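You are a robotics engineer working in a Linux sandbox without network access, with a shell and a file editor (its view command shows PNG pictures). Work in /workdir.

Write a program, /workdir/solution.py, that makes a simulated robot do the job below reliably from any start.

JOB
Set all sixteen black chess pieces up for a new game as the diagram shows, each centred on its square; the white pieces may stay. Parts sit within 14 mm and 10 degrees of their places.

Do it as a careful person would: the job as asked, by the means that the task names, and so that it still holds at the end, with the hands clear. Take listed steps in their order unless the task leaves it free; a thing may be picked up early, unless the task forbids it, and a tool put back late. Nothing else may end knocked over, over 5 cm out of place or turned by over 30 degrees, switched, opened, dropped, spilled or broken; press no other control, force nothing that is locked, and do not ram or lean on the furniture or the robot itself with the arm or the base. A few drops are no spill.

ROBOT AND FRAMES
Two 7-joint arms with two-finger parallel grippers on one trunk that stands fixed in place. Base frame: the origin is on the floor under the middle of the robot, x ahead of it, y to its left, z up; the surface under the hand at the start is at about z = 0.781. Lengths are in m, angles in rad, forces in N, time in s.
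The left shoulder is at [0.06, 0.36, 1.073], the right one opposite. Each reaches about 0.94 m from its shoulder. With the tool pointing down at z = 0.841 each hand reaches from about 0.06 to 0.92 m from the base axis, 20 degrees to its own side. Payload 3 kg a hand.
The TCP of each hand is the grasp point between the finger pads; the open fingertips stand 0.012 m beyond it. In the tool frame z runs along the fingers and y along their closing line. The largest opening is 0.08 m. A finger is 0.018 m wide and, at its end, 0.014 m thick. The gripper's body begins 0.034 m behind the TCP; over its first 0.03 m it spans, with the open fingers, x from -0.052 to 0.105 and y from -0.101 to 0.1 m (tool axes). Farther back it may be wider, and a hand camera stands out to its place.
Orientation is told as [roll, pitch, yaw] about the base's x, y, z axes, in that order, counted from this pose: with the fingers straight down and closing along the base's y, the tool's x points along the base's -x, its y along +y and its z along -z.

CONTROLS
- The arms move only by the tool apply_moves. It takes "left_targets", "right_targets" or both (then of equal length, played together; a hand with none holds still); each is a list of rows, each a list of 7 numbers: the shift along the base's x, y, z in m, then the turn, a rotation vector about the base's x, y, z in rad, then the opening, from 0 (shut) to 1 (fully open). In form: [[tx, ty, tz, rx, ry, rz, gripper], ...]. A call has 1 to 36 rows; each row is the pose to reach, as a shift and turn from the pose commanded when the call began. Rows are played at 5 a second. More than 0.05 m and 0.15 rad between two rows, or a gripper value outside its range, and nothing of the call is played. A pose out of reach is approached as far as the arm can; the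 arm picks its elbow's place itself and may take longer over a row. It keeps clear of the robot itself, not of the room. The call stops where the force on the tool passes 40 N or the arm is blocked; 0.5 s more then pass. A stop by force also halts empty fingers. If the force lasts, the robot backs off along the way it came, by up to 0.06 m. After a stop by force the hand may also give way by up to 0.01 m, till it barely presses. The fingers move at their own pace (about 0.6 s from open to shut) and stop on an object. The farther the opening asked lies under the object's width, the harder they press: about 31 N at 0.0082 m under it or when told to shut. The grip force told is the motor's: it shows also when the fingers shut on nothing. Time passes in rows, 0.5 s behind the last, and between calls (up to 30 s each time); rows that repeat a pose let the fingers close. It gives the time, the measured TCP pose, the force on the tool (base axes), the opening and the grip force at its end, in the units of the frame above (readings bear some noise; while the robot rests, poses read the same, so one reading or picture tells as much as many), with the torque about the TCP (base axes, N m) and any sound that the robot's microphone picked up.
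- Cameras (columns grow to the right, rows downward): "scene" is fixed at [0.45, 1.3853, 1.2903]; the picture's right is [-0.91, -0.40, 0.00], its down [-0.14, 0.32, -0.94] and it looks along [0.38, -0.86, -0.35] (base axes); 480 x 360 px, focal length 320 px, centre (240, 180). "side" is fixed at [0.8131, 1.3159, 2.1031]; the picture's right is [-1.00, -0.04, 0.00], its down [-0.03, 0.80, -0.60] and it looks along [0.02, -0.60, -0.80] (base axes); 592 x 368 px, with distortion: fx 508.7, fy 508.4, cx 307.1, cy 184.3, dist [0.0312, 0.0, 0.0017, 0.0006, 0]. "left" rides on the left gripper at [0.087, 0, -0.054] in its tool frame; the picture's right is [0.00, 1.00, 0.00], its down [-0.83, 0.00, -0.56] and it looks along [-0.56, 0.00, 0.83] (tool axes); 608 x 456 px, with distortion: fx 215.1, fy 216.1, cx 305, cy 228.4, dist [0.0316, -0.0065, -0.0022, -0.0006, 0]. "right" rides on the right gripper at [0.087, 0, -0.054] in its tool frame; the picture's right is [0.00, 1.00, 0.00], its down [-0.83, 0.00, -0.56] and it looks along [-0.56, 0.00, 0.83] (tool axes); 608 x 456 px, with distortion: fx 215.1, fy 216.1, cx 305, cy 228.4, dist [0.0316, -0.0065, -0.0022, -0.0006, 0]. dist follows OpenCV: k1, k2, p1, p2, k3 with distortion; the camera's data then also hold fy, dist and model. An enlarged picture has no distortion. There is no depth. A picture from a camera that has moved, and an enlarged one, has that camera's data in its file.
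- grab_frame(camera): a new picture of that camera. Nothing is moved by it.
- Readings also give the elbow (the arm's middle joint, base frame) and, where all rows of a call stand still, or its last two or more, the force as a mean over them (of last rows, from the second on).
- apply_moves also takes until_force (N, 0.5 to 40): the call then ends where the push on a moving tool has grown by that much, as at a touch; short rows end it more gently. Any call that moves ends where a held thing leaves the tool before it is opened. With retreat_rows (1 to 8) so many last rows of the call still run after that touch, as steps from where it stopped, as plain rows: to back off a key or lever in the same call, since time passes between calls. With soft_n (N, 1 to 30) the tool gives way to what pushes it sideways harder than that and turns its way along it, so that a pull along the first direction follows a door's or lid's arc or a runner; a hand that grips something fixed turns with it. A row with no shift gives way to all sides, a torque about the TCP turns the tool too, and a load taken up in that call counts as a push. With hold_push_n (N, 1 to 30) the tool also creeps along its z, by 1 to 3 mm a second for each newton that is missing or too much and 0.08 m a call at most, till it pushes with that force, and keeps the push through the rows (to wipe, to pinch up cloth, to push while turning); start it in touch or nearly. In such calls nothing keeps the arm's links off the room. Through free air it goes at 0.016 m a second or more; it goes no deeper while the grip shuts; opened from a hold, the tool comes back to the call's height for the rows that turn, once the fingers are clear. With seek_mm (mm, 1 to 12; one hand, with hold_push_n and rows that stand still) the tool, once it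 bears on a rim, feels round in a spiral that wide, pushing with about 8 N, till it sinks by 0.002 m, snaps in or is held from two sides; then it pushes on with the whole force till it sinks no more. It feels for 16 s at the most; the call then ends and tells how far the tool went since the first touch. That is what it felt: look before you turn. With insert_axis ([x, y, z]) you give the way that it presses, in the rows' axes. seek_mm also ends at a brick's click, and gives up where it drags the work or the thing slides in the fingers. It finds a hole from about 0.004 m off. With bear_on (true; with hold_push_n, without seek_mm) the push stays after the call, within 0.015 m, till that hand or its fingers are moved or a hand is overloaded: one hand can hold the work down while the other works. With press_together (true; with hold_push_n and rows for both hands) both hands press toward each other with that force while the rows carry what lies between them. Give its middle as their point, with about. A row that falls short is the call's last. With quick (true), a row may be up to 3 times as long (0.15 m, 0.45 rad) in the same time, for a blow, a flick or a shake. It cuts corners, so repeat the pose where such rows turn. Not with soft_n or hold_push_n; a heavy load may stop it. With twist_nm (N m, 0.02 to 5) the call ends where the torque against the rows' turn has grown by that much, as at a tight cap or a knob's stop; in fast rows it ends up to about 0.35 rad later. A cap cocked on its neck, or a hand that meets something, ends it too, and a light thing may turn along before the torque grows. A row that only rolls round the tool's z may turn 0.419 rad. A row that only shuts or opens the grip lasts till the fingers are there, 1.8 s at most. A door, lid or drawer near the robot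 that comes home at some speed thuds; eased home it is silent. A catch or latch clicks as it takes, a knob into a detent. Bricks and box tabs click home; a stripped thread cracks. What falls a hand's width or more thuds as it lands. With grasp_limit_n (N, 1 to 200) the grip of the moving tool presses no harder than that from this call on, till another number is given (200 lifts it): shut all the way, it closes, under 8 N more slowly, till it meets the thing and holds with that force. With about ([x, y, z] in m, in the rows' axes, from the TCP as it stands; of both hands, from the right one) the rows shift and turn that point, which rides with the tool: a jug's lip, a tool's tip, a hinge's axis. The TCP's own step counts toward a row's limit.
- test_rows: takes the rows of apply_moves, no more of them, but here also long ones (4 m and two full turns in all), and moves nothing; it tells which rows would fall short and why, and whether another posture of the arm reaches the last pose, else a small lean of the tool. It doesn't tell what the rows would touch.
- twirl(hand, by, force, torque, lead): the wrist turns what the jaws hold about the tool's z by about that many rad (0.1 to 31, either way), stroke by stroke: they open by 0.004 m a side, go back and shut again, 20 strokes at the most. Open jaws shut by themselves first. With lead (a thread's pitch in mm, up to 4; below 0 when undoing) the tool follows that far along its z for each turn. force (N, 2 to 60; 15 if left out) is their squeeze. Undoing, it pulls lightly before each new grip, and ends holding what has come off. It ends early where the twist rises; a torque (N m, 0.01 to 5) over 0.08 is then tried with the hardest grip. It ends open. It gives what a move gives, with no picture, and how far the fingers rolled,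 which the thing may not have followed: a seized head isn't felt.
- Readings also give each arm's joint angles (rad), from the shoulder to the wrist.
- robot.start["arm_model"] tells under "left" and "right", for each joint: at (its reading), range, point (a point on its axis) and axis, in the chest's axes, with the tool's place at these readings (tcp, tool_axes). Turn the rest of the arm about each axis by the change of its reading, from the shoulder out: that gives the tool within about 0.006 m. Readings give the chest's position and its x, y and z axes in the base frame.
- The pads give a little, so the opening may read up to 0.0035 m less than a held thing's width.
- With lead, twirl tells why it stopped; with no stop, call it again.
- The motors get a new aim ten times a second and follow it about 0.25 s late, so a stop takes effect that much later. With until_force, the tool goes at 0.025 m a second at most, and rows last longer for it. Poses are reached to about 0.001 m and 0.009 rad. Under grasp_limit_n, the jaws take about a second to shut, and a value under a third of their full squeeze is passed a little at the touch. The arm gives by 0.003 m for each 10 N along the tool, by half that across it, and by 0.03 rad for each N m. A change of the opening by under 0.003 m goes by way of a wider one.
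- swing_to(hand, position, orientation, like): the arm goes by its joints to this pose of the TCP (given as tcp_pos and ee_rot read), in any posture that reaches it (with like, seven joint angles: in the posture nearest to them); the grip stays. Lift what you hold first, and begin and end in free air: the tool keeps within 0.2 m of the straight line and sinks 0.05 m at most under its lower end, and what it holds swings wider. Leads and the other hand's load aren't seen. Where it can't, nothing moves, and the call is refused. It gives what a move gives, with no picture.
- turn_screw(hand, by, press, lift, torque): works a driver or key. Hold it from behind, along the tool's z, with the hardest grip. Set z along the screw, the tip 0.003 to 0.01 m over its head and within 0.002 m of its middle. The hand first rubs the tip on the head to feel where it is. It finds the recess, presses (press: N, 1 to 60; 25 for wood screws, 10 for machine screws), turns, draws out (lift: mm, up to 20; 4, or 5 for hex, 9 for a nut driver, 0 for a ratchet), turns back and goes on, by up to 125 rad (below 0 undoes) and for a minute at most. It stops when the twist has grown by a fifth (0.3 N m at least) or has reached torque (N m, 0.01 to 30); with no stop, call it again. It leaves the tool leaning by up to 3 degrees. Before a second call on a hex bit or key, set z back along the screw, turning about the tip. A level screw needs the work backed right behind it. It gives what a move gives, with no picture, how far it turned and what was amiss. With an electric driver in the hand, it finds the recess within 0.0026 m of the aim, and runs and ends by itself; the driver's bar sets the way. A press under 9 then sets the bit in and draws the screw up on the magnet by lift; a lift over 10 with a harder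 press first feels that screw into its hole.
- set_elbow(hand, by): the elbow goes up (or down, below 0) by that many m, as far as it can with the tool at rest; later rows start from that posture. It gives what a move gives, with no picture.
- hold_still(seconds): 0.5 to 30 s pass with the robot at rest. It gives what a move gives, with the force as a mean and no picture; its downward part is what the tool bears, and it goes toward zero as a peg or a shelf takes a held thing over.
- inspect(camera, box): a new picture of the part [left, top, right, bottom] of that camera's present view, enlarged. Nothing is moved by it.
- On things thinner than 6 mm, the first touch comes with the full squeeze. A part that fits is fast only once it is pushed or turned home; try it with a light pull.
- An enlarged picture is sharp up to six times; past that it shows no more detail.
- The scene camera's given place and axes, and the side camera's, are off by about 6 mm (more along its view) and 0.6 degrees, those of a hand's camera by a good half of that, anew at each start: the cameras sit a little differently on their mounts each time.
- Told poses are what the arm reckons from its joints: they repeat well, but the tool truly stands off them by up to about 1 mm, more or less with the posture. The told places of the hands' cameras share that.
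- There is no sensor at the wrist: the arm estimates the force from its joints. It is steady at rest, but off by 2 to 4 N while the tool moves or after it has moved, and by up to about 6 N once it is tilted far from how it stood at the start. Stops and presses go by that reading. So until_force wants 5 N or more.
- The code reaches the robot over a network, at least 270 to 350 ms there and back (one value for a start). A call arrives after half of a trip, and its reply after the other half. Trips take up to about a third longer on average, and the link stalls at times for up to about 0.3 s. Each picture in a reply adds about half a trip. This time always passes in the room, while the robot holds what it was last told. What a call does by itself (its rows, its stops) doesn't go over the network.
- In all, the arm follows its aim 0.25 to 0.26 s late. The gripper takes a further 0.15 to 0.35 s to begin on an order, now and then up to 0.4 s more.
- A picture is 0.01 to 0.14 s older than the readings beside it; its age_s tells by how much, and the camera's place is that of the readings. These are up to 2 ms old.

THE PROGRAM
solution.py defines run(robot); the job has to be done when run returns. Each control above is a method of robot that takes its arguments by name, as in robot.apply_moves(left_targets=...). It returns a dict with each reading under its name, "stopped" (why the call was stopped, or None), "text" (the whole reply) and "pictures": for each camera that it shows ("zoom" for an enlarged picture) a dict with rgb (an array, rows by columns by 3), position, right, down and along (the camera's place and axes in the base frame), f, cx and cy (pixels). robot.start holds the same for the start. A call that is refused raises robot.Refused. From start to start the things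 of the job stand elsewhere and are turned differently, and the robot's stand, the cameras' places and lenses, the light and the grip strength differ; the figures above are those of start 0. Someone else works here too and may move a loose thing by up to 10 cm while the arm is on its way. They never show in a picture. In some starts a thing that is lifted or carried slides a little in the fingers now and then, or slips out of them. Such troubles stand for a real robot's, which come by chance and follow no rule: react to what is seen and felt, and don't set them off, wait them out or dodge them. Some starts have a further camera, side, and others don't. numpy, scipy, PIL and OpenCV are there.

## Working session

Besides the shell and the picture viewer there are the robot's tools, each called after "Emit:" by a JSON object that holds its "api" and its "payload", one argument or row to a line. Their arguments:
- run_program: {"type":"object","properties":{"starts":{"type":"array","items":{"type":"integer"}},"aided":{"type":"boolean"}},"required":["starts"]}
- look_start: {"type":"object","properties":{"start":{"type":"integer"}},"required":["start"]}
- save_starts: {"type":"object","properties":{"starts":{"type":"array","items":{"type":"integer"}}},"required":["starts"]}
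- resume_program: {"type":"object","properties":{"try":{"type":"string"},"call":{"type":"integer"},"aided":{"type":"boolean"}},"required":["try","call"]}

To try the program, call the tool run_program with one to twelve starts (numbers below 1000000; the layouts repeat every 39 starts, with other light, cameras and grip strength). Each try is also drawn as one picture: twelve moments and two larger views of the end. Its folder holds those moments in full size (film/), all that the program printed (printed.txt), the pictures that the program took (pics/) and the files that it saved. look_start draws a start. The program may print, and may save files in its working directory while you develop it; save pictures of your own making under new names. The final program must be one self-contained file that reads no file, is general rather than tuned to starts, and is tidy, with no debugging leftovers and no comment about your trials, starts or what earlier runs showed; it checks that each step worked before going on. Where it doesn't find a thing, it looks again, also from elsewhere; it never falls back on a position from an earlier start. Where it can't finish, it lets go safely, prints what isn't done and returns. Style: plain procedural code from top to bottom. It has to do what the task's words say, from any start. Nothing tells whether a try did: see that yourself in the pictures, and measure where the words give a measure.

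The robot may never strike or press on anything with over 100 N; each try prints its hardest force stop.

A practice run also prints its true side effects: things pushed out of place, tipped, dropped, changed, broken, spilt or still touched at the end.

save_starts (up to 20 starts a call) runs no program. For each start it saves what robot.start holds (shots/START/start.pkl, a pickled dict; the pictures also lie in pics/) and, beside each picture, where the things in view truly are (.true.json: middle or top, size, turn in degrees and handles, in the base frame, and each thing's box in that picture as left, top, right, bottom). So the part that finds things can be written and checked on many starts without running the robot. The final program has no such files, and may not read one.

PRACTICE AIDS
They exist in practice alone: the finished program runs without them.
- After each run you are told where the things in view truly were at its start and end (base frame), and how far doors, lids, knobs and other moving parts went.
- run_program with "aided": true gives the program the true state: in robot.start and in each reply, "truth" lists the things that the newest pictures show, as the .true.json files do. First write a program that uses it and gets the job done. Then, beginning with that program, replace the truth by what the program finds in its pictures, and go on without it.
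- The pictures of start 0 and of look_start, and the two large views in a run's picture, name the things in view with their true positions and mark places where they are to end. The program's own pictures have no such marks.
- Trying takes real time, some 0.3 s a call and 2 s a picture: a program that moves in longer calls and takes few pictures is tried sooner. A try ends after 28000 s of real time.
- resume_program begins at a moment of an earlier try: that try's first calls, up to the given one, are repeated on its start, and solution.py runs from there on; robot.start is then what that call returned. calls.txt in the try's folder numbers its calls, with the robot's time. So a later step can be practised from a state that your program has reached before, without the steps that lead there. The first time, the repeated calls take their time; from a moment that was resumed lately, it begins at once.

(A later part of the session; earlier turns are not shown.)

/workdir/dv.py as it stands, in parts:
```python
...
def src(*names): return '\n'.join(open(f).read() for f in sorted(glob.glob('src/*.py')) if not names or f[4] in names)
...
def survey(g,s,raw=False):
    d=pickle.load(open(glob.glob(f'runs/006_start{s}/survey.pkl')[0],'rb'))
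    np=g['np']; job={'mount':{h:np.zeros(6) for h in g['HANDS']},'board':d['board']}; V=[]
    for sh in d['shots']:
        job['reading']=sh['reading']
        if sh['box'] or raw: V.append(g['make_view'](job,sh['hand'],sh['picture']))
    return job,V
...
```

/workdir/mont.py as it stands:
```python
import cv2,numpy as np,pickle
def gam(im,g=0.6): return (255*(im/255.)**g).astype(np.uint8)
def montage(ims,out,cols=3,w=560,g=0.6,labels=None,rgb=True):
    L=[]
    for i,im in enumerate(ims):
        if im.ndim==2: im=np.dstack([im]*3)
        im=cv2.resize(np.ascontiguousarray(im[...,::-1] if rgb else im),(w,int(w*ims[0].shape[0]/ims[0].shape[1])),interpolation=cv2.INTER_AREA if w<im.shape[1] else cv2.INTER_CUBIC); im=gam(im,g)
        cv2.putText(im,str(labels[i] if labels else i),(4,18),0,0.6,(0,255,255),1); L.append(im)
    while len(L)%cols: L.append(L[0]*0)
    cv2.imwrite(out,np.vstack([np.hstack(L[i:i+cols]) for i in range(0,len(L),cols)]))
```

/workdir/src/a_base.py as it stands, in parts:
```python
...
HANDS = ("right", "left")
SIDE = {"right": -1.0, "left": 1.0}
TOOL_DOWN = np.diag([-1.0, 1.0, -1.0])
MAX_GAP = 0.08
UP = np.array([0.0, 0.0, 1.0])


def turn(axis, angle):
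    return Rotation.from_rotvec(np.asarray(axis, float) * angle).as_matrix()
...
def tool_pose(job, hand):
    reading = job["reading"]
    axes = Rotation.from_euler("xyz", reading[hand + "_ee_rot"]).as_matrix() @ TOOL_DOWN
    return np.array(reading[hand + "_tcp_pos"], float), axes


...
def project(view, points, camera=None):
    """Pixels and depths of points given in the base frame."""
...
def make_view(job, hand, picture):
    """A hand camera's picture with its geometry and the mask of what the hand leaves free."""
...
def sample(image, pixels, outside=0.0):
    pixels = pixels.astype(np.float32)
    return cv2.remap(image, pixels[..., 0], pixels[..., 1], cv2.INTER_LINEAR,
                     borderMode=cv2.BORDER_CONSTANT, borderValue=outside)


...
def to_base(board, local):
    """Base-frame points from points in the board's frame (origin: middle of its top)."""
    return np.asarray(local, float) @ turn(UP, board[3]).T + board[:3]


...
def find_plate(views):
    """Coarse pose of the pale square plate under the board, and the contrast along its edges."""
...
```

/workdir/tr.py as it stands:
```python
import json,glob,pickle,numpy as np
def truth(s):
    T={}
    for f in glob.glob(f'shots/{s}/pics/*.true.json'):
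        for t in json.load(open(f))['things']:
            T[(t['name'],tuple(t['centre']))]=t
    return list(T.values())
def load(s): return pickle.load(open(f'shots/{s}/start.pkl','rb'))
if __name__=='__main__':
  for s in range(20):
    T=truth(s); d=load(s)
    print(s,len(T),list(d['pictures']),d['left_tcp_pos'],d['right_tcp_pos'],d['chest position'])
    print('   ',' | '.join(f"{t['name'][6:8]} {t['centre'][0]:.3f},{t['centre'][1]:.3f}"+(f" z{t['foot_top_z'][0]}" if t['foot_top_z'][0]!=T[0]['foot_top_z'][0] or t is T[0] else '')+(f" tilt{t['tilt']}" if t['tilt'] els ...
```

```bash
cd /workdir; python -c "
from tr import *
d=load(0); m=d['arm_model']
print({k:v for k,v in m.items() if k not in('left','right')})
for h in ('right','left'):
  print(h, {k:v for k,v in m[h].items() if k!='joints'} if isinstance(m[h],dict) else m[h])
  if 'joints' in m[h]:
    for j in m[h]['joints']: print('  ',j)
print({tuple(load(s)['chest position']) for s in range(39)})
for s in range(39):
  T=truth(s); o=[]
  for t in T:
    c=t['centre']; d=min(np.hypot(c[0]-.06,c[1]-y) for y in(.36,-.36))
    if 'knight' in t['name']: o.append(f\"N d{d:.2f} rel{(t['yaw']-np.degrees(np.arctan2(c[1]-np.sign(c[1])*.36,c[0]-.06))+90)%180-90:.0f}\")
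    if t['tilt']>30: o.append(f\"L{t['name'][6:8]} {c[0]:.2f},{c[1]:.2f} y{t['yaw']:.0f}\")
  print(s,' | '.join(o))
"
```

```text
{}
right {'at': [0.19024, 0.16685, 0.09756, 2.0101, -0.01972, 0.96569, 0.29828], 'range': [[-2.86234, 2.86234], [-1.72788, 1.72788], [-2.86234, 2.86234], [0.10472, 3.03687], [-2.86234, 2.86234], [-0.57596, 3.12414], [-3.64774, 2.07694]], 'point': [[0.06, -0.36, 0.0], [0.06, -0.36, 0.0], [0.1115, -0.3501, 0.3116], [0.1895, -0.3269, 0.298], [0.5368, -0.2221, 0.1473], [0.5368, -0.2221, 0.1473], [0.6209, -0.1963, 0.0403]], 'axis': [[0.0, 0.0, 1.0], [-0.1891, 0.982, 0.0], [0.1631, 0.0314, 0.9861], [-0.2825, 0.9591, 0.0162], [0.7862, 0.2412, -0.569], [-0.2933, 0.956, 0.0], [-0.0001, -0.0001, -1.0]], 'slides': [False, False, False, False, False, False, False], 'tcp': [0.6209, -0.1963, -0.0597], 'tool_axes': [[-1.0, 0.0006, 0.0001], [0.0006, 1.0, -0.0001], [-0.0001, -0.0001, -1.0]]}
left {'at': [0.08029, -0.37333, 0.12689, 2.41746, 0.05166, 1.09572, 0.17471], 'range': [[-2.86234, 2.86234], [-1.72788, 1.72788], [-2.86234, 2.86234], [0.10472, 3.03687], [-2.86234, 2.86234], [-0.57596, 3.12414], [-3.64774, 2.07694]], 'point': [[0.06, 0.36, 0.0], [0.06, 0.36, 0.0], [-0.0549, 0.3692, 0.2942], [0.0202, 0.3527, 0.3241], [0.3928, 0.2826, 0.2216], [0.3928, 0.2826, 0.2216], [0.4795, 0.2673, 0.1145]], 'axis': [[0.0, 0.0, -1.0], [0.0802, 0.9968, 0.0], [0.3635, -0.0293, -0.9311], [0.1971, 0.9793, 0.0462], [-0.8755, 0.1546, 0.4578], [0.174, 0.9847, 0.0003], [0.0003, -0.0003, 1.0]], 'slides': [False, False, False, False, False, False, False], 'tcp': [0.4794, 0.2673, 0.0145], 'tool_axes': [[-1.0, 0.0003, 0.0003], [0.0003, 1.0, 0.0003], [-0.0003, 0.0003, -1.0]]}
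{(0.0002, -0.0, 1.0731), (-0.0001, -0.0001, 1.0731), (0.0, 0.0001, 1.0732), (-0.0001, 0.0002, 1.0731), (-0.0001, -0.0, 1.0729), (0.0001, 0.0001, 1.073), (-0.0, -0.0001, 1.073), (-0.0001, 0.0001, 1.0728), (-0.0001, -0.0001, 1.073), (-0.0, 0.0001, 1.0731), (-0.0, -0.0001, 1.0729), (0.0002, -0.0, 1.0729), (0.0001, 0.0, 1.073), (-0.0001, 0.0001, 1.0731), (0.0002, 0.0001, 1.0731), (0.0, 0.0001, 1.073), (0.0, -0.0002, 1.073), (-0.0002, -0.0001, 1.0732), (0.0, -0.0, 1.0727), (-0.0001, 0.0001, 1.073), (-0.0, 0.0, 1.0731), (-0.0, 0.0001, 1.0729), (0.0001, -0.0002, 1.0731), (-0.0, -0.0001, 1.0731), (-0.0001, -0.0, 1.073), (0.0001, -0.0001, 1.0729), (-0.0002, 0.0, 1.0729)}
0 N d0.73 rel33 | N d0.70 rel-31
1 N d0.76 rel-8 | N d0.69 rel-46 | Lpa 0.69,0.26 y169
2 N d0.72 rel-69 | N d0.70 rel-32 | Lro 0.53,-0.04 y-86
3 N d0.74 rel-74 | N d0.68 rel-42 | Lro 0.54,0.00 y-92 | Lpa 0.70,-0.26 y8
4 N d0.74 rel-67 | Lki 0.52,0.21 y-98 | N d0.72 rel-27 | Lpa 0.73,0.36 y-179
5 N d0.75 rel38 | N d0.75 rel-37 | Lpa 0.70,0.36 y174 | Lpa 0.81,-0.16 y-24
6 N d0.74 rel81 | N d0.71 rel-10 | Lro 0.54,0.04 y-109 | Lpa 0.79,-0.16 y-26
7 N d0.76 rel-69 | N d0.70 rel15 | Lpa 0.81,-0.25 y-153 | Lpa 0.75,-0.27 y-18
8 N d0.80 rel-72 | N d0.75 rel-0
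9 N d0.73 rel-42 | N d0.72 rel-40
10 N d0.76 rel34 | N d0.69 rel-26
11 N d0.72 rel-78 | N d0.73 rel-47
12 N d0.74 rel-60 | N d0.69 rel-28
13 N d0.73 rel39 | Lkn 0.79,0.28 y33 | N d0.68 rel-39
14 N d0.73 rel-71 | N d0.68 rel-45 | Lro 0.54,-0.00 y-92
15 N d0.75 rel-7 | N d0.72 rel-38
16 N d0.76 rel57 | N d0.69 rel-31
17 N d0.75 rel68 | Lki 0.52,0.17 y88 | N d0.72 rel-37 | Lpa 0.76,-0.22 y34
18 N d0.74 rel-69 | N d0.68 rel-24 | Lro 0.54,-0.07 y68
19 N d0.75 rel7 | N d0.70 rel-13
20 N d0.78 rel45 | Lki 0.52,0.06 y97 | N d0.67 rel-32 | Lpa 0.76,-0.36 y-147
21 N d0.72 rel-73 | N d0.71 rel-33 | Lro 0.54,-0.04 y94
22 N d0.74 rel-77 | Lki 0.52,0.20 y95 | N d0.69 rel-58 | Lpa 0.71,0.31 y-165 | Lpa 0.72,-0.21 y7
23 N d0.75 rel26 | Lkn 0.79,0.17 y-168 | N d0.66 rel-48 | Lpa 0.70,-0.36 y168
24 N d0.72 rel-73 | N d0.74 rel-52 | Lpa 0.70,-0.16 y37
25 N d0.75 rel43 | Lki 0.51,0.10 y-129 | N d0.70 rel-87 | Lro 0.54,-0.02 y-114 | Lpa 0.75,-0.26 y166
26 N d0.73 rel-70 | Lki 0.52,0.12 y-83 | N d0.70 rel-8
27 N d0.77 rel-23 | N d0.71 rel-33
28 N d0.76 rel-32 | N d0.69 rel-40 | Lpa 0.69,-0.26 y38
29 N d0.71 rel-74 | N d0.67 rel78
30 N d0.72 rel15 | N d0.68 rel-17 | Lro 0.53,-0.05 y-63 | Lpa 0.70,0.27 y38
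31 N d0.71 rel-75 | N d0.72 rel-41
32 N d0.75 rel-16 | N d0.69 rel-26 | Lro 0.54,-0.01 y-65
33 N d0.76 rel75 | N d0.70 rel-33 | Lpa 0.80,-0.26 y39
34 N d0.73 rel-75 | N d0.69 rel-3
35 N d0.75 rel-32 | N d0.71 rel-23
36 N d0.75 rel69 | N d0.69 rel-30 | Lro 0.53,-0.03 y90
37 N d0.71 rel23 | Lki 0.52,0.26 y-92 | N d0.72 rel-29 | Lro 0.53,0.10 y96
38 N d0.75 rel20 | N d0.67 rel-24
```

```bash
cd /workdir; cat > src/e_arm.py <<'EOF'


def unit(vectors):
    return vectors / np.maximum(np.linalg.norm(vectors, axis=-1, keepdims=True), 1e-9)


def dot(a, b):
    return (a * b).sum(-1)


def across(vectors, directions):
    return unit(vectors - dot(vectors, directions)[..., None] * directions)


def arm_posture(hand, place, axes):
    """With the elbow up: the wrist's place, the forearm's direction, the stretch and the last three joint angles."""
    shoulder = SHOULDER * (1, SIDE[hand], 1)
    fingers = axes[..., 2]
    flange = place - FLANGE_LENGTH * fingers
    offset = across(flange - shoulder - UP, fingers)
    for _ in range(6):
        wrist = flange - WRIST_OFFSET * offset
        stretch = np.linalg.norm(wrist - shoulder, axis=-1)
        cosine = (stretch ** 2 + FOREARM ** 2 - UPPER_ARM ** 2) / (2 * stretch * FOREARM)
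        dip = (np.arccos(np.clip(cosine, -1, 1)) + FOREARM_BEND)[..., None]
        outward = unit(wrist - shoulder)
        forearm = np.cos(dip) * outward + np.sin(dip) * across(-UP, outward)
        offset = across(forearm, fingers)
    roll = np.arccos(np.clip(dot(unit(np.cross(UP, outward)), unit(np.cross(forearm, fingers))), -1, 1))
    bend = np.arccos(np.clip(dot(forearm, fingers), -1, 1))
    twist = np.arctan2(-SIDE[hand] * dot(offset, axes[..., 1]), -dot(offset, axes[..., 0]))
    return wrist, forearm, stretch, roll, bend, np.where(twist > 0.75 * np.pi, twist - 2 * np.pi, twist)
EOF
python - <<'EOF'
import re
s=open('/workdir/src/a_base.py').read()
s=s.replace('''MAX_GAP = 0.08
''','''MAX_GAP = 0.08
SHOULDER = np.array([0.06, 0.36, 1.073])
UPPER_ARM, FOREARM, FOREARM_BEND = 0.3266, 0.3928, 0.212
WRIST_OFFSET, FLANGE_LENGTH = 0.088, 0.207
''')
open('/workdir/src/a_base.py','w').write(s)
EOF
cat > t8.py <<'EOF'
from dv import *
exec(src('a','e'))
np.set_printoptions(suppress=True,linewidth=200,precision=2)
R=[]
for f in ['runs/005_start9/pics.pkl','runs/004_start3/pics.pkl']:
  try:
    for p in pickle.load(open(f,'rb')): R.append(p['reading'])
  except Exception as e: print(e)
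for sh in pickle.load(open('runs/006_start4/survey.pkl','rb'))['shots']: R.append(sh['reading'])
seen=set()
for r in R:
  for h in HANDS:
    k=(h,tuple(np.round(r[h+'_tcp_pos'],2)),tuple(np.round(r[h+'_ee_rot'],1)))
    if k in seen: continue
    seen.add(k)
    p,A=tool_pose({'reading':r},h); w,f,st,roll,bend,tw=arm_posture(h,p,A)
    print(h[0],p,np.degrees(r[h+'_ee_rot']).round(),'q',np.array(r[h+'_joint angles']),'model',np.array([st,roll,bend,tw]))
EOF
python t8.py
```

```text
r [0.62 0.   1.05] [-0.  0. -0.] q [ 0.35  0.39  0.26  1.6  -0.11  1.16  0.64] model [0.61 0.   1.16 0.57]
l [0.45 0.45 1.1 ] [0. 0. 0.] q [-0.13 -0.48 -0.09  2.48 -0.04  1.14 -0.19] model [ 0.39  0.    1.14 -0.23]
r [ 0.66 -0.08  1.  ] [ 0. -0. 50.] q [ 0.15  0.43  0.33  1.69 -0.16  1.04 -0.34] model [ 0.59  0.    1.04 -0.44]
r [0.66 0.1  1.  ] [ -0.   0. -50.] q [ 0.6   0.76  0.08  1.12 -0.06  1.26  1.55] model [0.68 0.   1.26 1.53]
r [0.69 0.05 1.04] [ -3.  12. -26.] q [0.48 1.06 0.18 0.47 0.   1.77 1.02] model [0.72 0.16 1.77 0.99]
r [ 0.44 -0.    0.9 ] [  0. -45.   0.] q [-0.93 -0.73  1.81  2.59 -0.36 -0.08  1.47] model [0.4  1.64 0.54 2.3 ]
r [ 0.6 -0.3  0.9] [  0. -45.  70.] q [-1.89 -1.29  1.62  2.31  2.    1.85 -2.23] model [ 0.44  1.25  0.78 -2.28]
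r [ 0.5  -0.1   1.12] [  0. -56.  90.] q [-1.33 -1.14  1.15  2.36  1.83  2.06 -2.  ] model [ 0.42  1.15  1.05 -1.93]
l [0.5  0.2  1.05] [ 0. -0. -0.] q [ 0.15 -0.22  0.19  2.37  0.04  0.99  0.31] model [0.42 0.   0.98 0.35]
l [0.5  0.2  1.05] [  0.  -0. -90.] q [ 0.3  -0.21  0.05  2.37  0.02  0.99 -1.23] model [ 0.42  0.    0.99 -1.22]
l [0.5  0.2  1.05] [   0.    0. -180.] q [ 0.44 -0.21 -0.09  2.37 -0.02  0.99 -2.77] model [ 0.42  0.    0.99 -2.79]
l [0.5  0.2  1.05] [ 0. -0. 90.] q [-0.01 -0.22  0.34  2.36  0.09  0.99  1.85] model [0.42 0.   0.99 1.92]
r [0.62 0.   1.  ] [-0.  0. -0.] q [ 0.39  0.43  0.22  1.67 -0.11  1.05  0.64] model [0.59 0.   1.05 0.57]
r [ 0.55 -0.1   1.05] [ 0. -0.  0.] q [ 0.29  0.04  0.2   2.08 -0.01  1.02  0.49] model [0.5  0.   1.02 0.49]
l [0.5  0.55 1.1 ] [0. 0. 0.] q [-0.08 -0.24 -0.3   2.25 -0.08  1.13 -0.35] model [ 0.46  0.    1.12 -0.41]
l [0.5  0.55 1.1 ] [  0.  -0. -90.] q [ 0.08 -0.25 -0.46  2.24 -0.12  1.13 -1.89] model [ 0.46  0.01  1.12 -1.98]
l [0.5  0.55 1.1 ] [-0.  0. 90.] q [-0.26 -0.23 -0.15  2.25 -0.03  1.11  1.19] model [0.45 0.01 1.12 1.15]
r [ 0.6  -0.01  1.05] [0. 0. 0.] q [ 0.37  0.31  0.22  1.71 -0.07  1.13  0.61] model [0.59 0.   1.12 0.57]
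l [0.4  0.42 1.08] [ 0. -0. -0.] q [-0.1  -0.65 -0.07  2.66 -0.04  1.13 -0.14] model [ 0.33  0.    1.13 -0.18]
r [ 0.7  -0.14  1.02] [ 0.  0. 65.] q [ 0.09  0.46  0.28  1.59 -0.13  1.12 -0.73] model [ 0.61  0.    1.11 -0.82]
r [0.58 0.1  1.  ] [ -0.  -0. -35.] q [ 0.62  0.52  0.12  1.53 -0.07  1.1   1.37] model [0.62 0.   1.1  1.33]
r [ 0.47 -0.    0.98] [  0. -18.  10.] q [ 0.57  0.02  0.15  2.39 -0.35  0.49  0.84] model [0.42 0.35 0.49 0.84]
r [ 0.4  -0.42  1.08] [-0.  0.  0.] q [ 0.22 -0.69 -0.35  2.65 -0.25  1.16  0.04] model [ 0.33  0.    1.13 -0.17]
l [0.6  0.21 1.05] [-0.  0.  0.] q [ 0.07  0.07  0.21  2.04 -0.01  1.03  0.29] model [0.51 0.   1.03 0.28]
l [0.7  0.33 1.02] [  0.  -0. -65.] q [-0.12  0.34  0.18  1.76 -0.07  1.05 -1.05] model [ 0.58  0.    1.04 -1.1 ]
l [0.58 0.1  1.  ] [-0.  0. 35.] q [ 0.29  0.19  0.18  2.02 -0.04  0.93  1.11] model [0.51 0.01 0.93 1.08]
l [0.47 0.2  0.98] [  0. -18. -10.] q [ 0.29 -0.28  0.1   2.74 -0.11  0.36  0.3 ] model [0.31 0.18 0.37 0.36]
```

```bash
cd /workdir; cat > t9.py <<'EOF'
from dv import *
exec(src('a','b','c'))
from tr import load
ims=[];L=[]
for s in [1,4,5,13,22,23,30,37,7,20,33,25]:
    d=load(s); job={'reading':d,'mount':{h:np.zeros(6) for h in HANDS}}
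    V=[make_view(job,h,d['pictures'][h]) for h in HANDS]
    sc,b=find_plate(V)
    xs,ys=np.arange(0.55,-0.5,-0.002),np.arange(0.65,-0.65,-0.002)
    g=to_base(b,np.stack([*np.meshgrid(xs,ys,indexing='ij'),np.full((len(xs),len(ys)),-0.04)],-1))
    im=np.where((g[...,1]>b[1])[...,None],*[sample(v['rgb']*v['free'][...,None],project(v,g)[0]) for v in V[::-1]])
    ims.append(im); L.append(s)
montage(ims,'v/top.png',4,480,labels=L)
EOF
python t9.py
```

```text
(no output)
```

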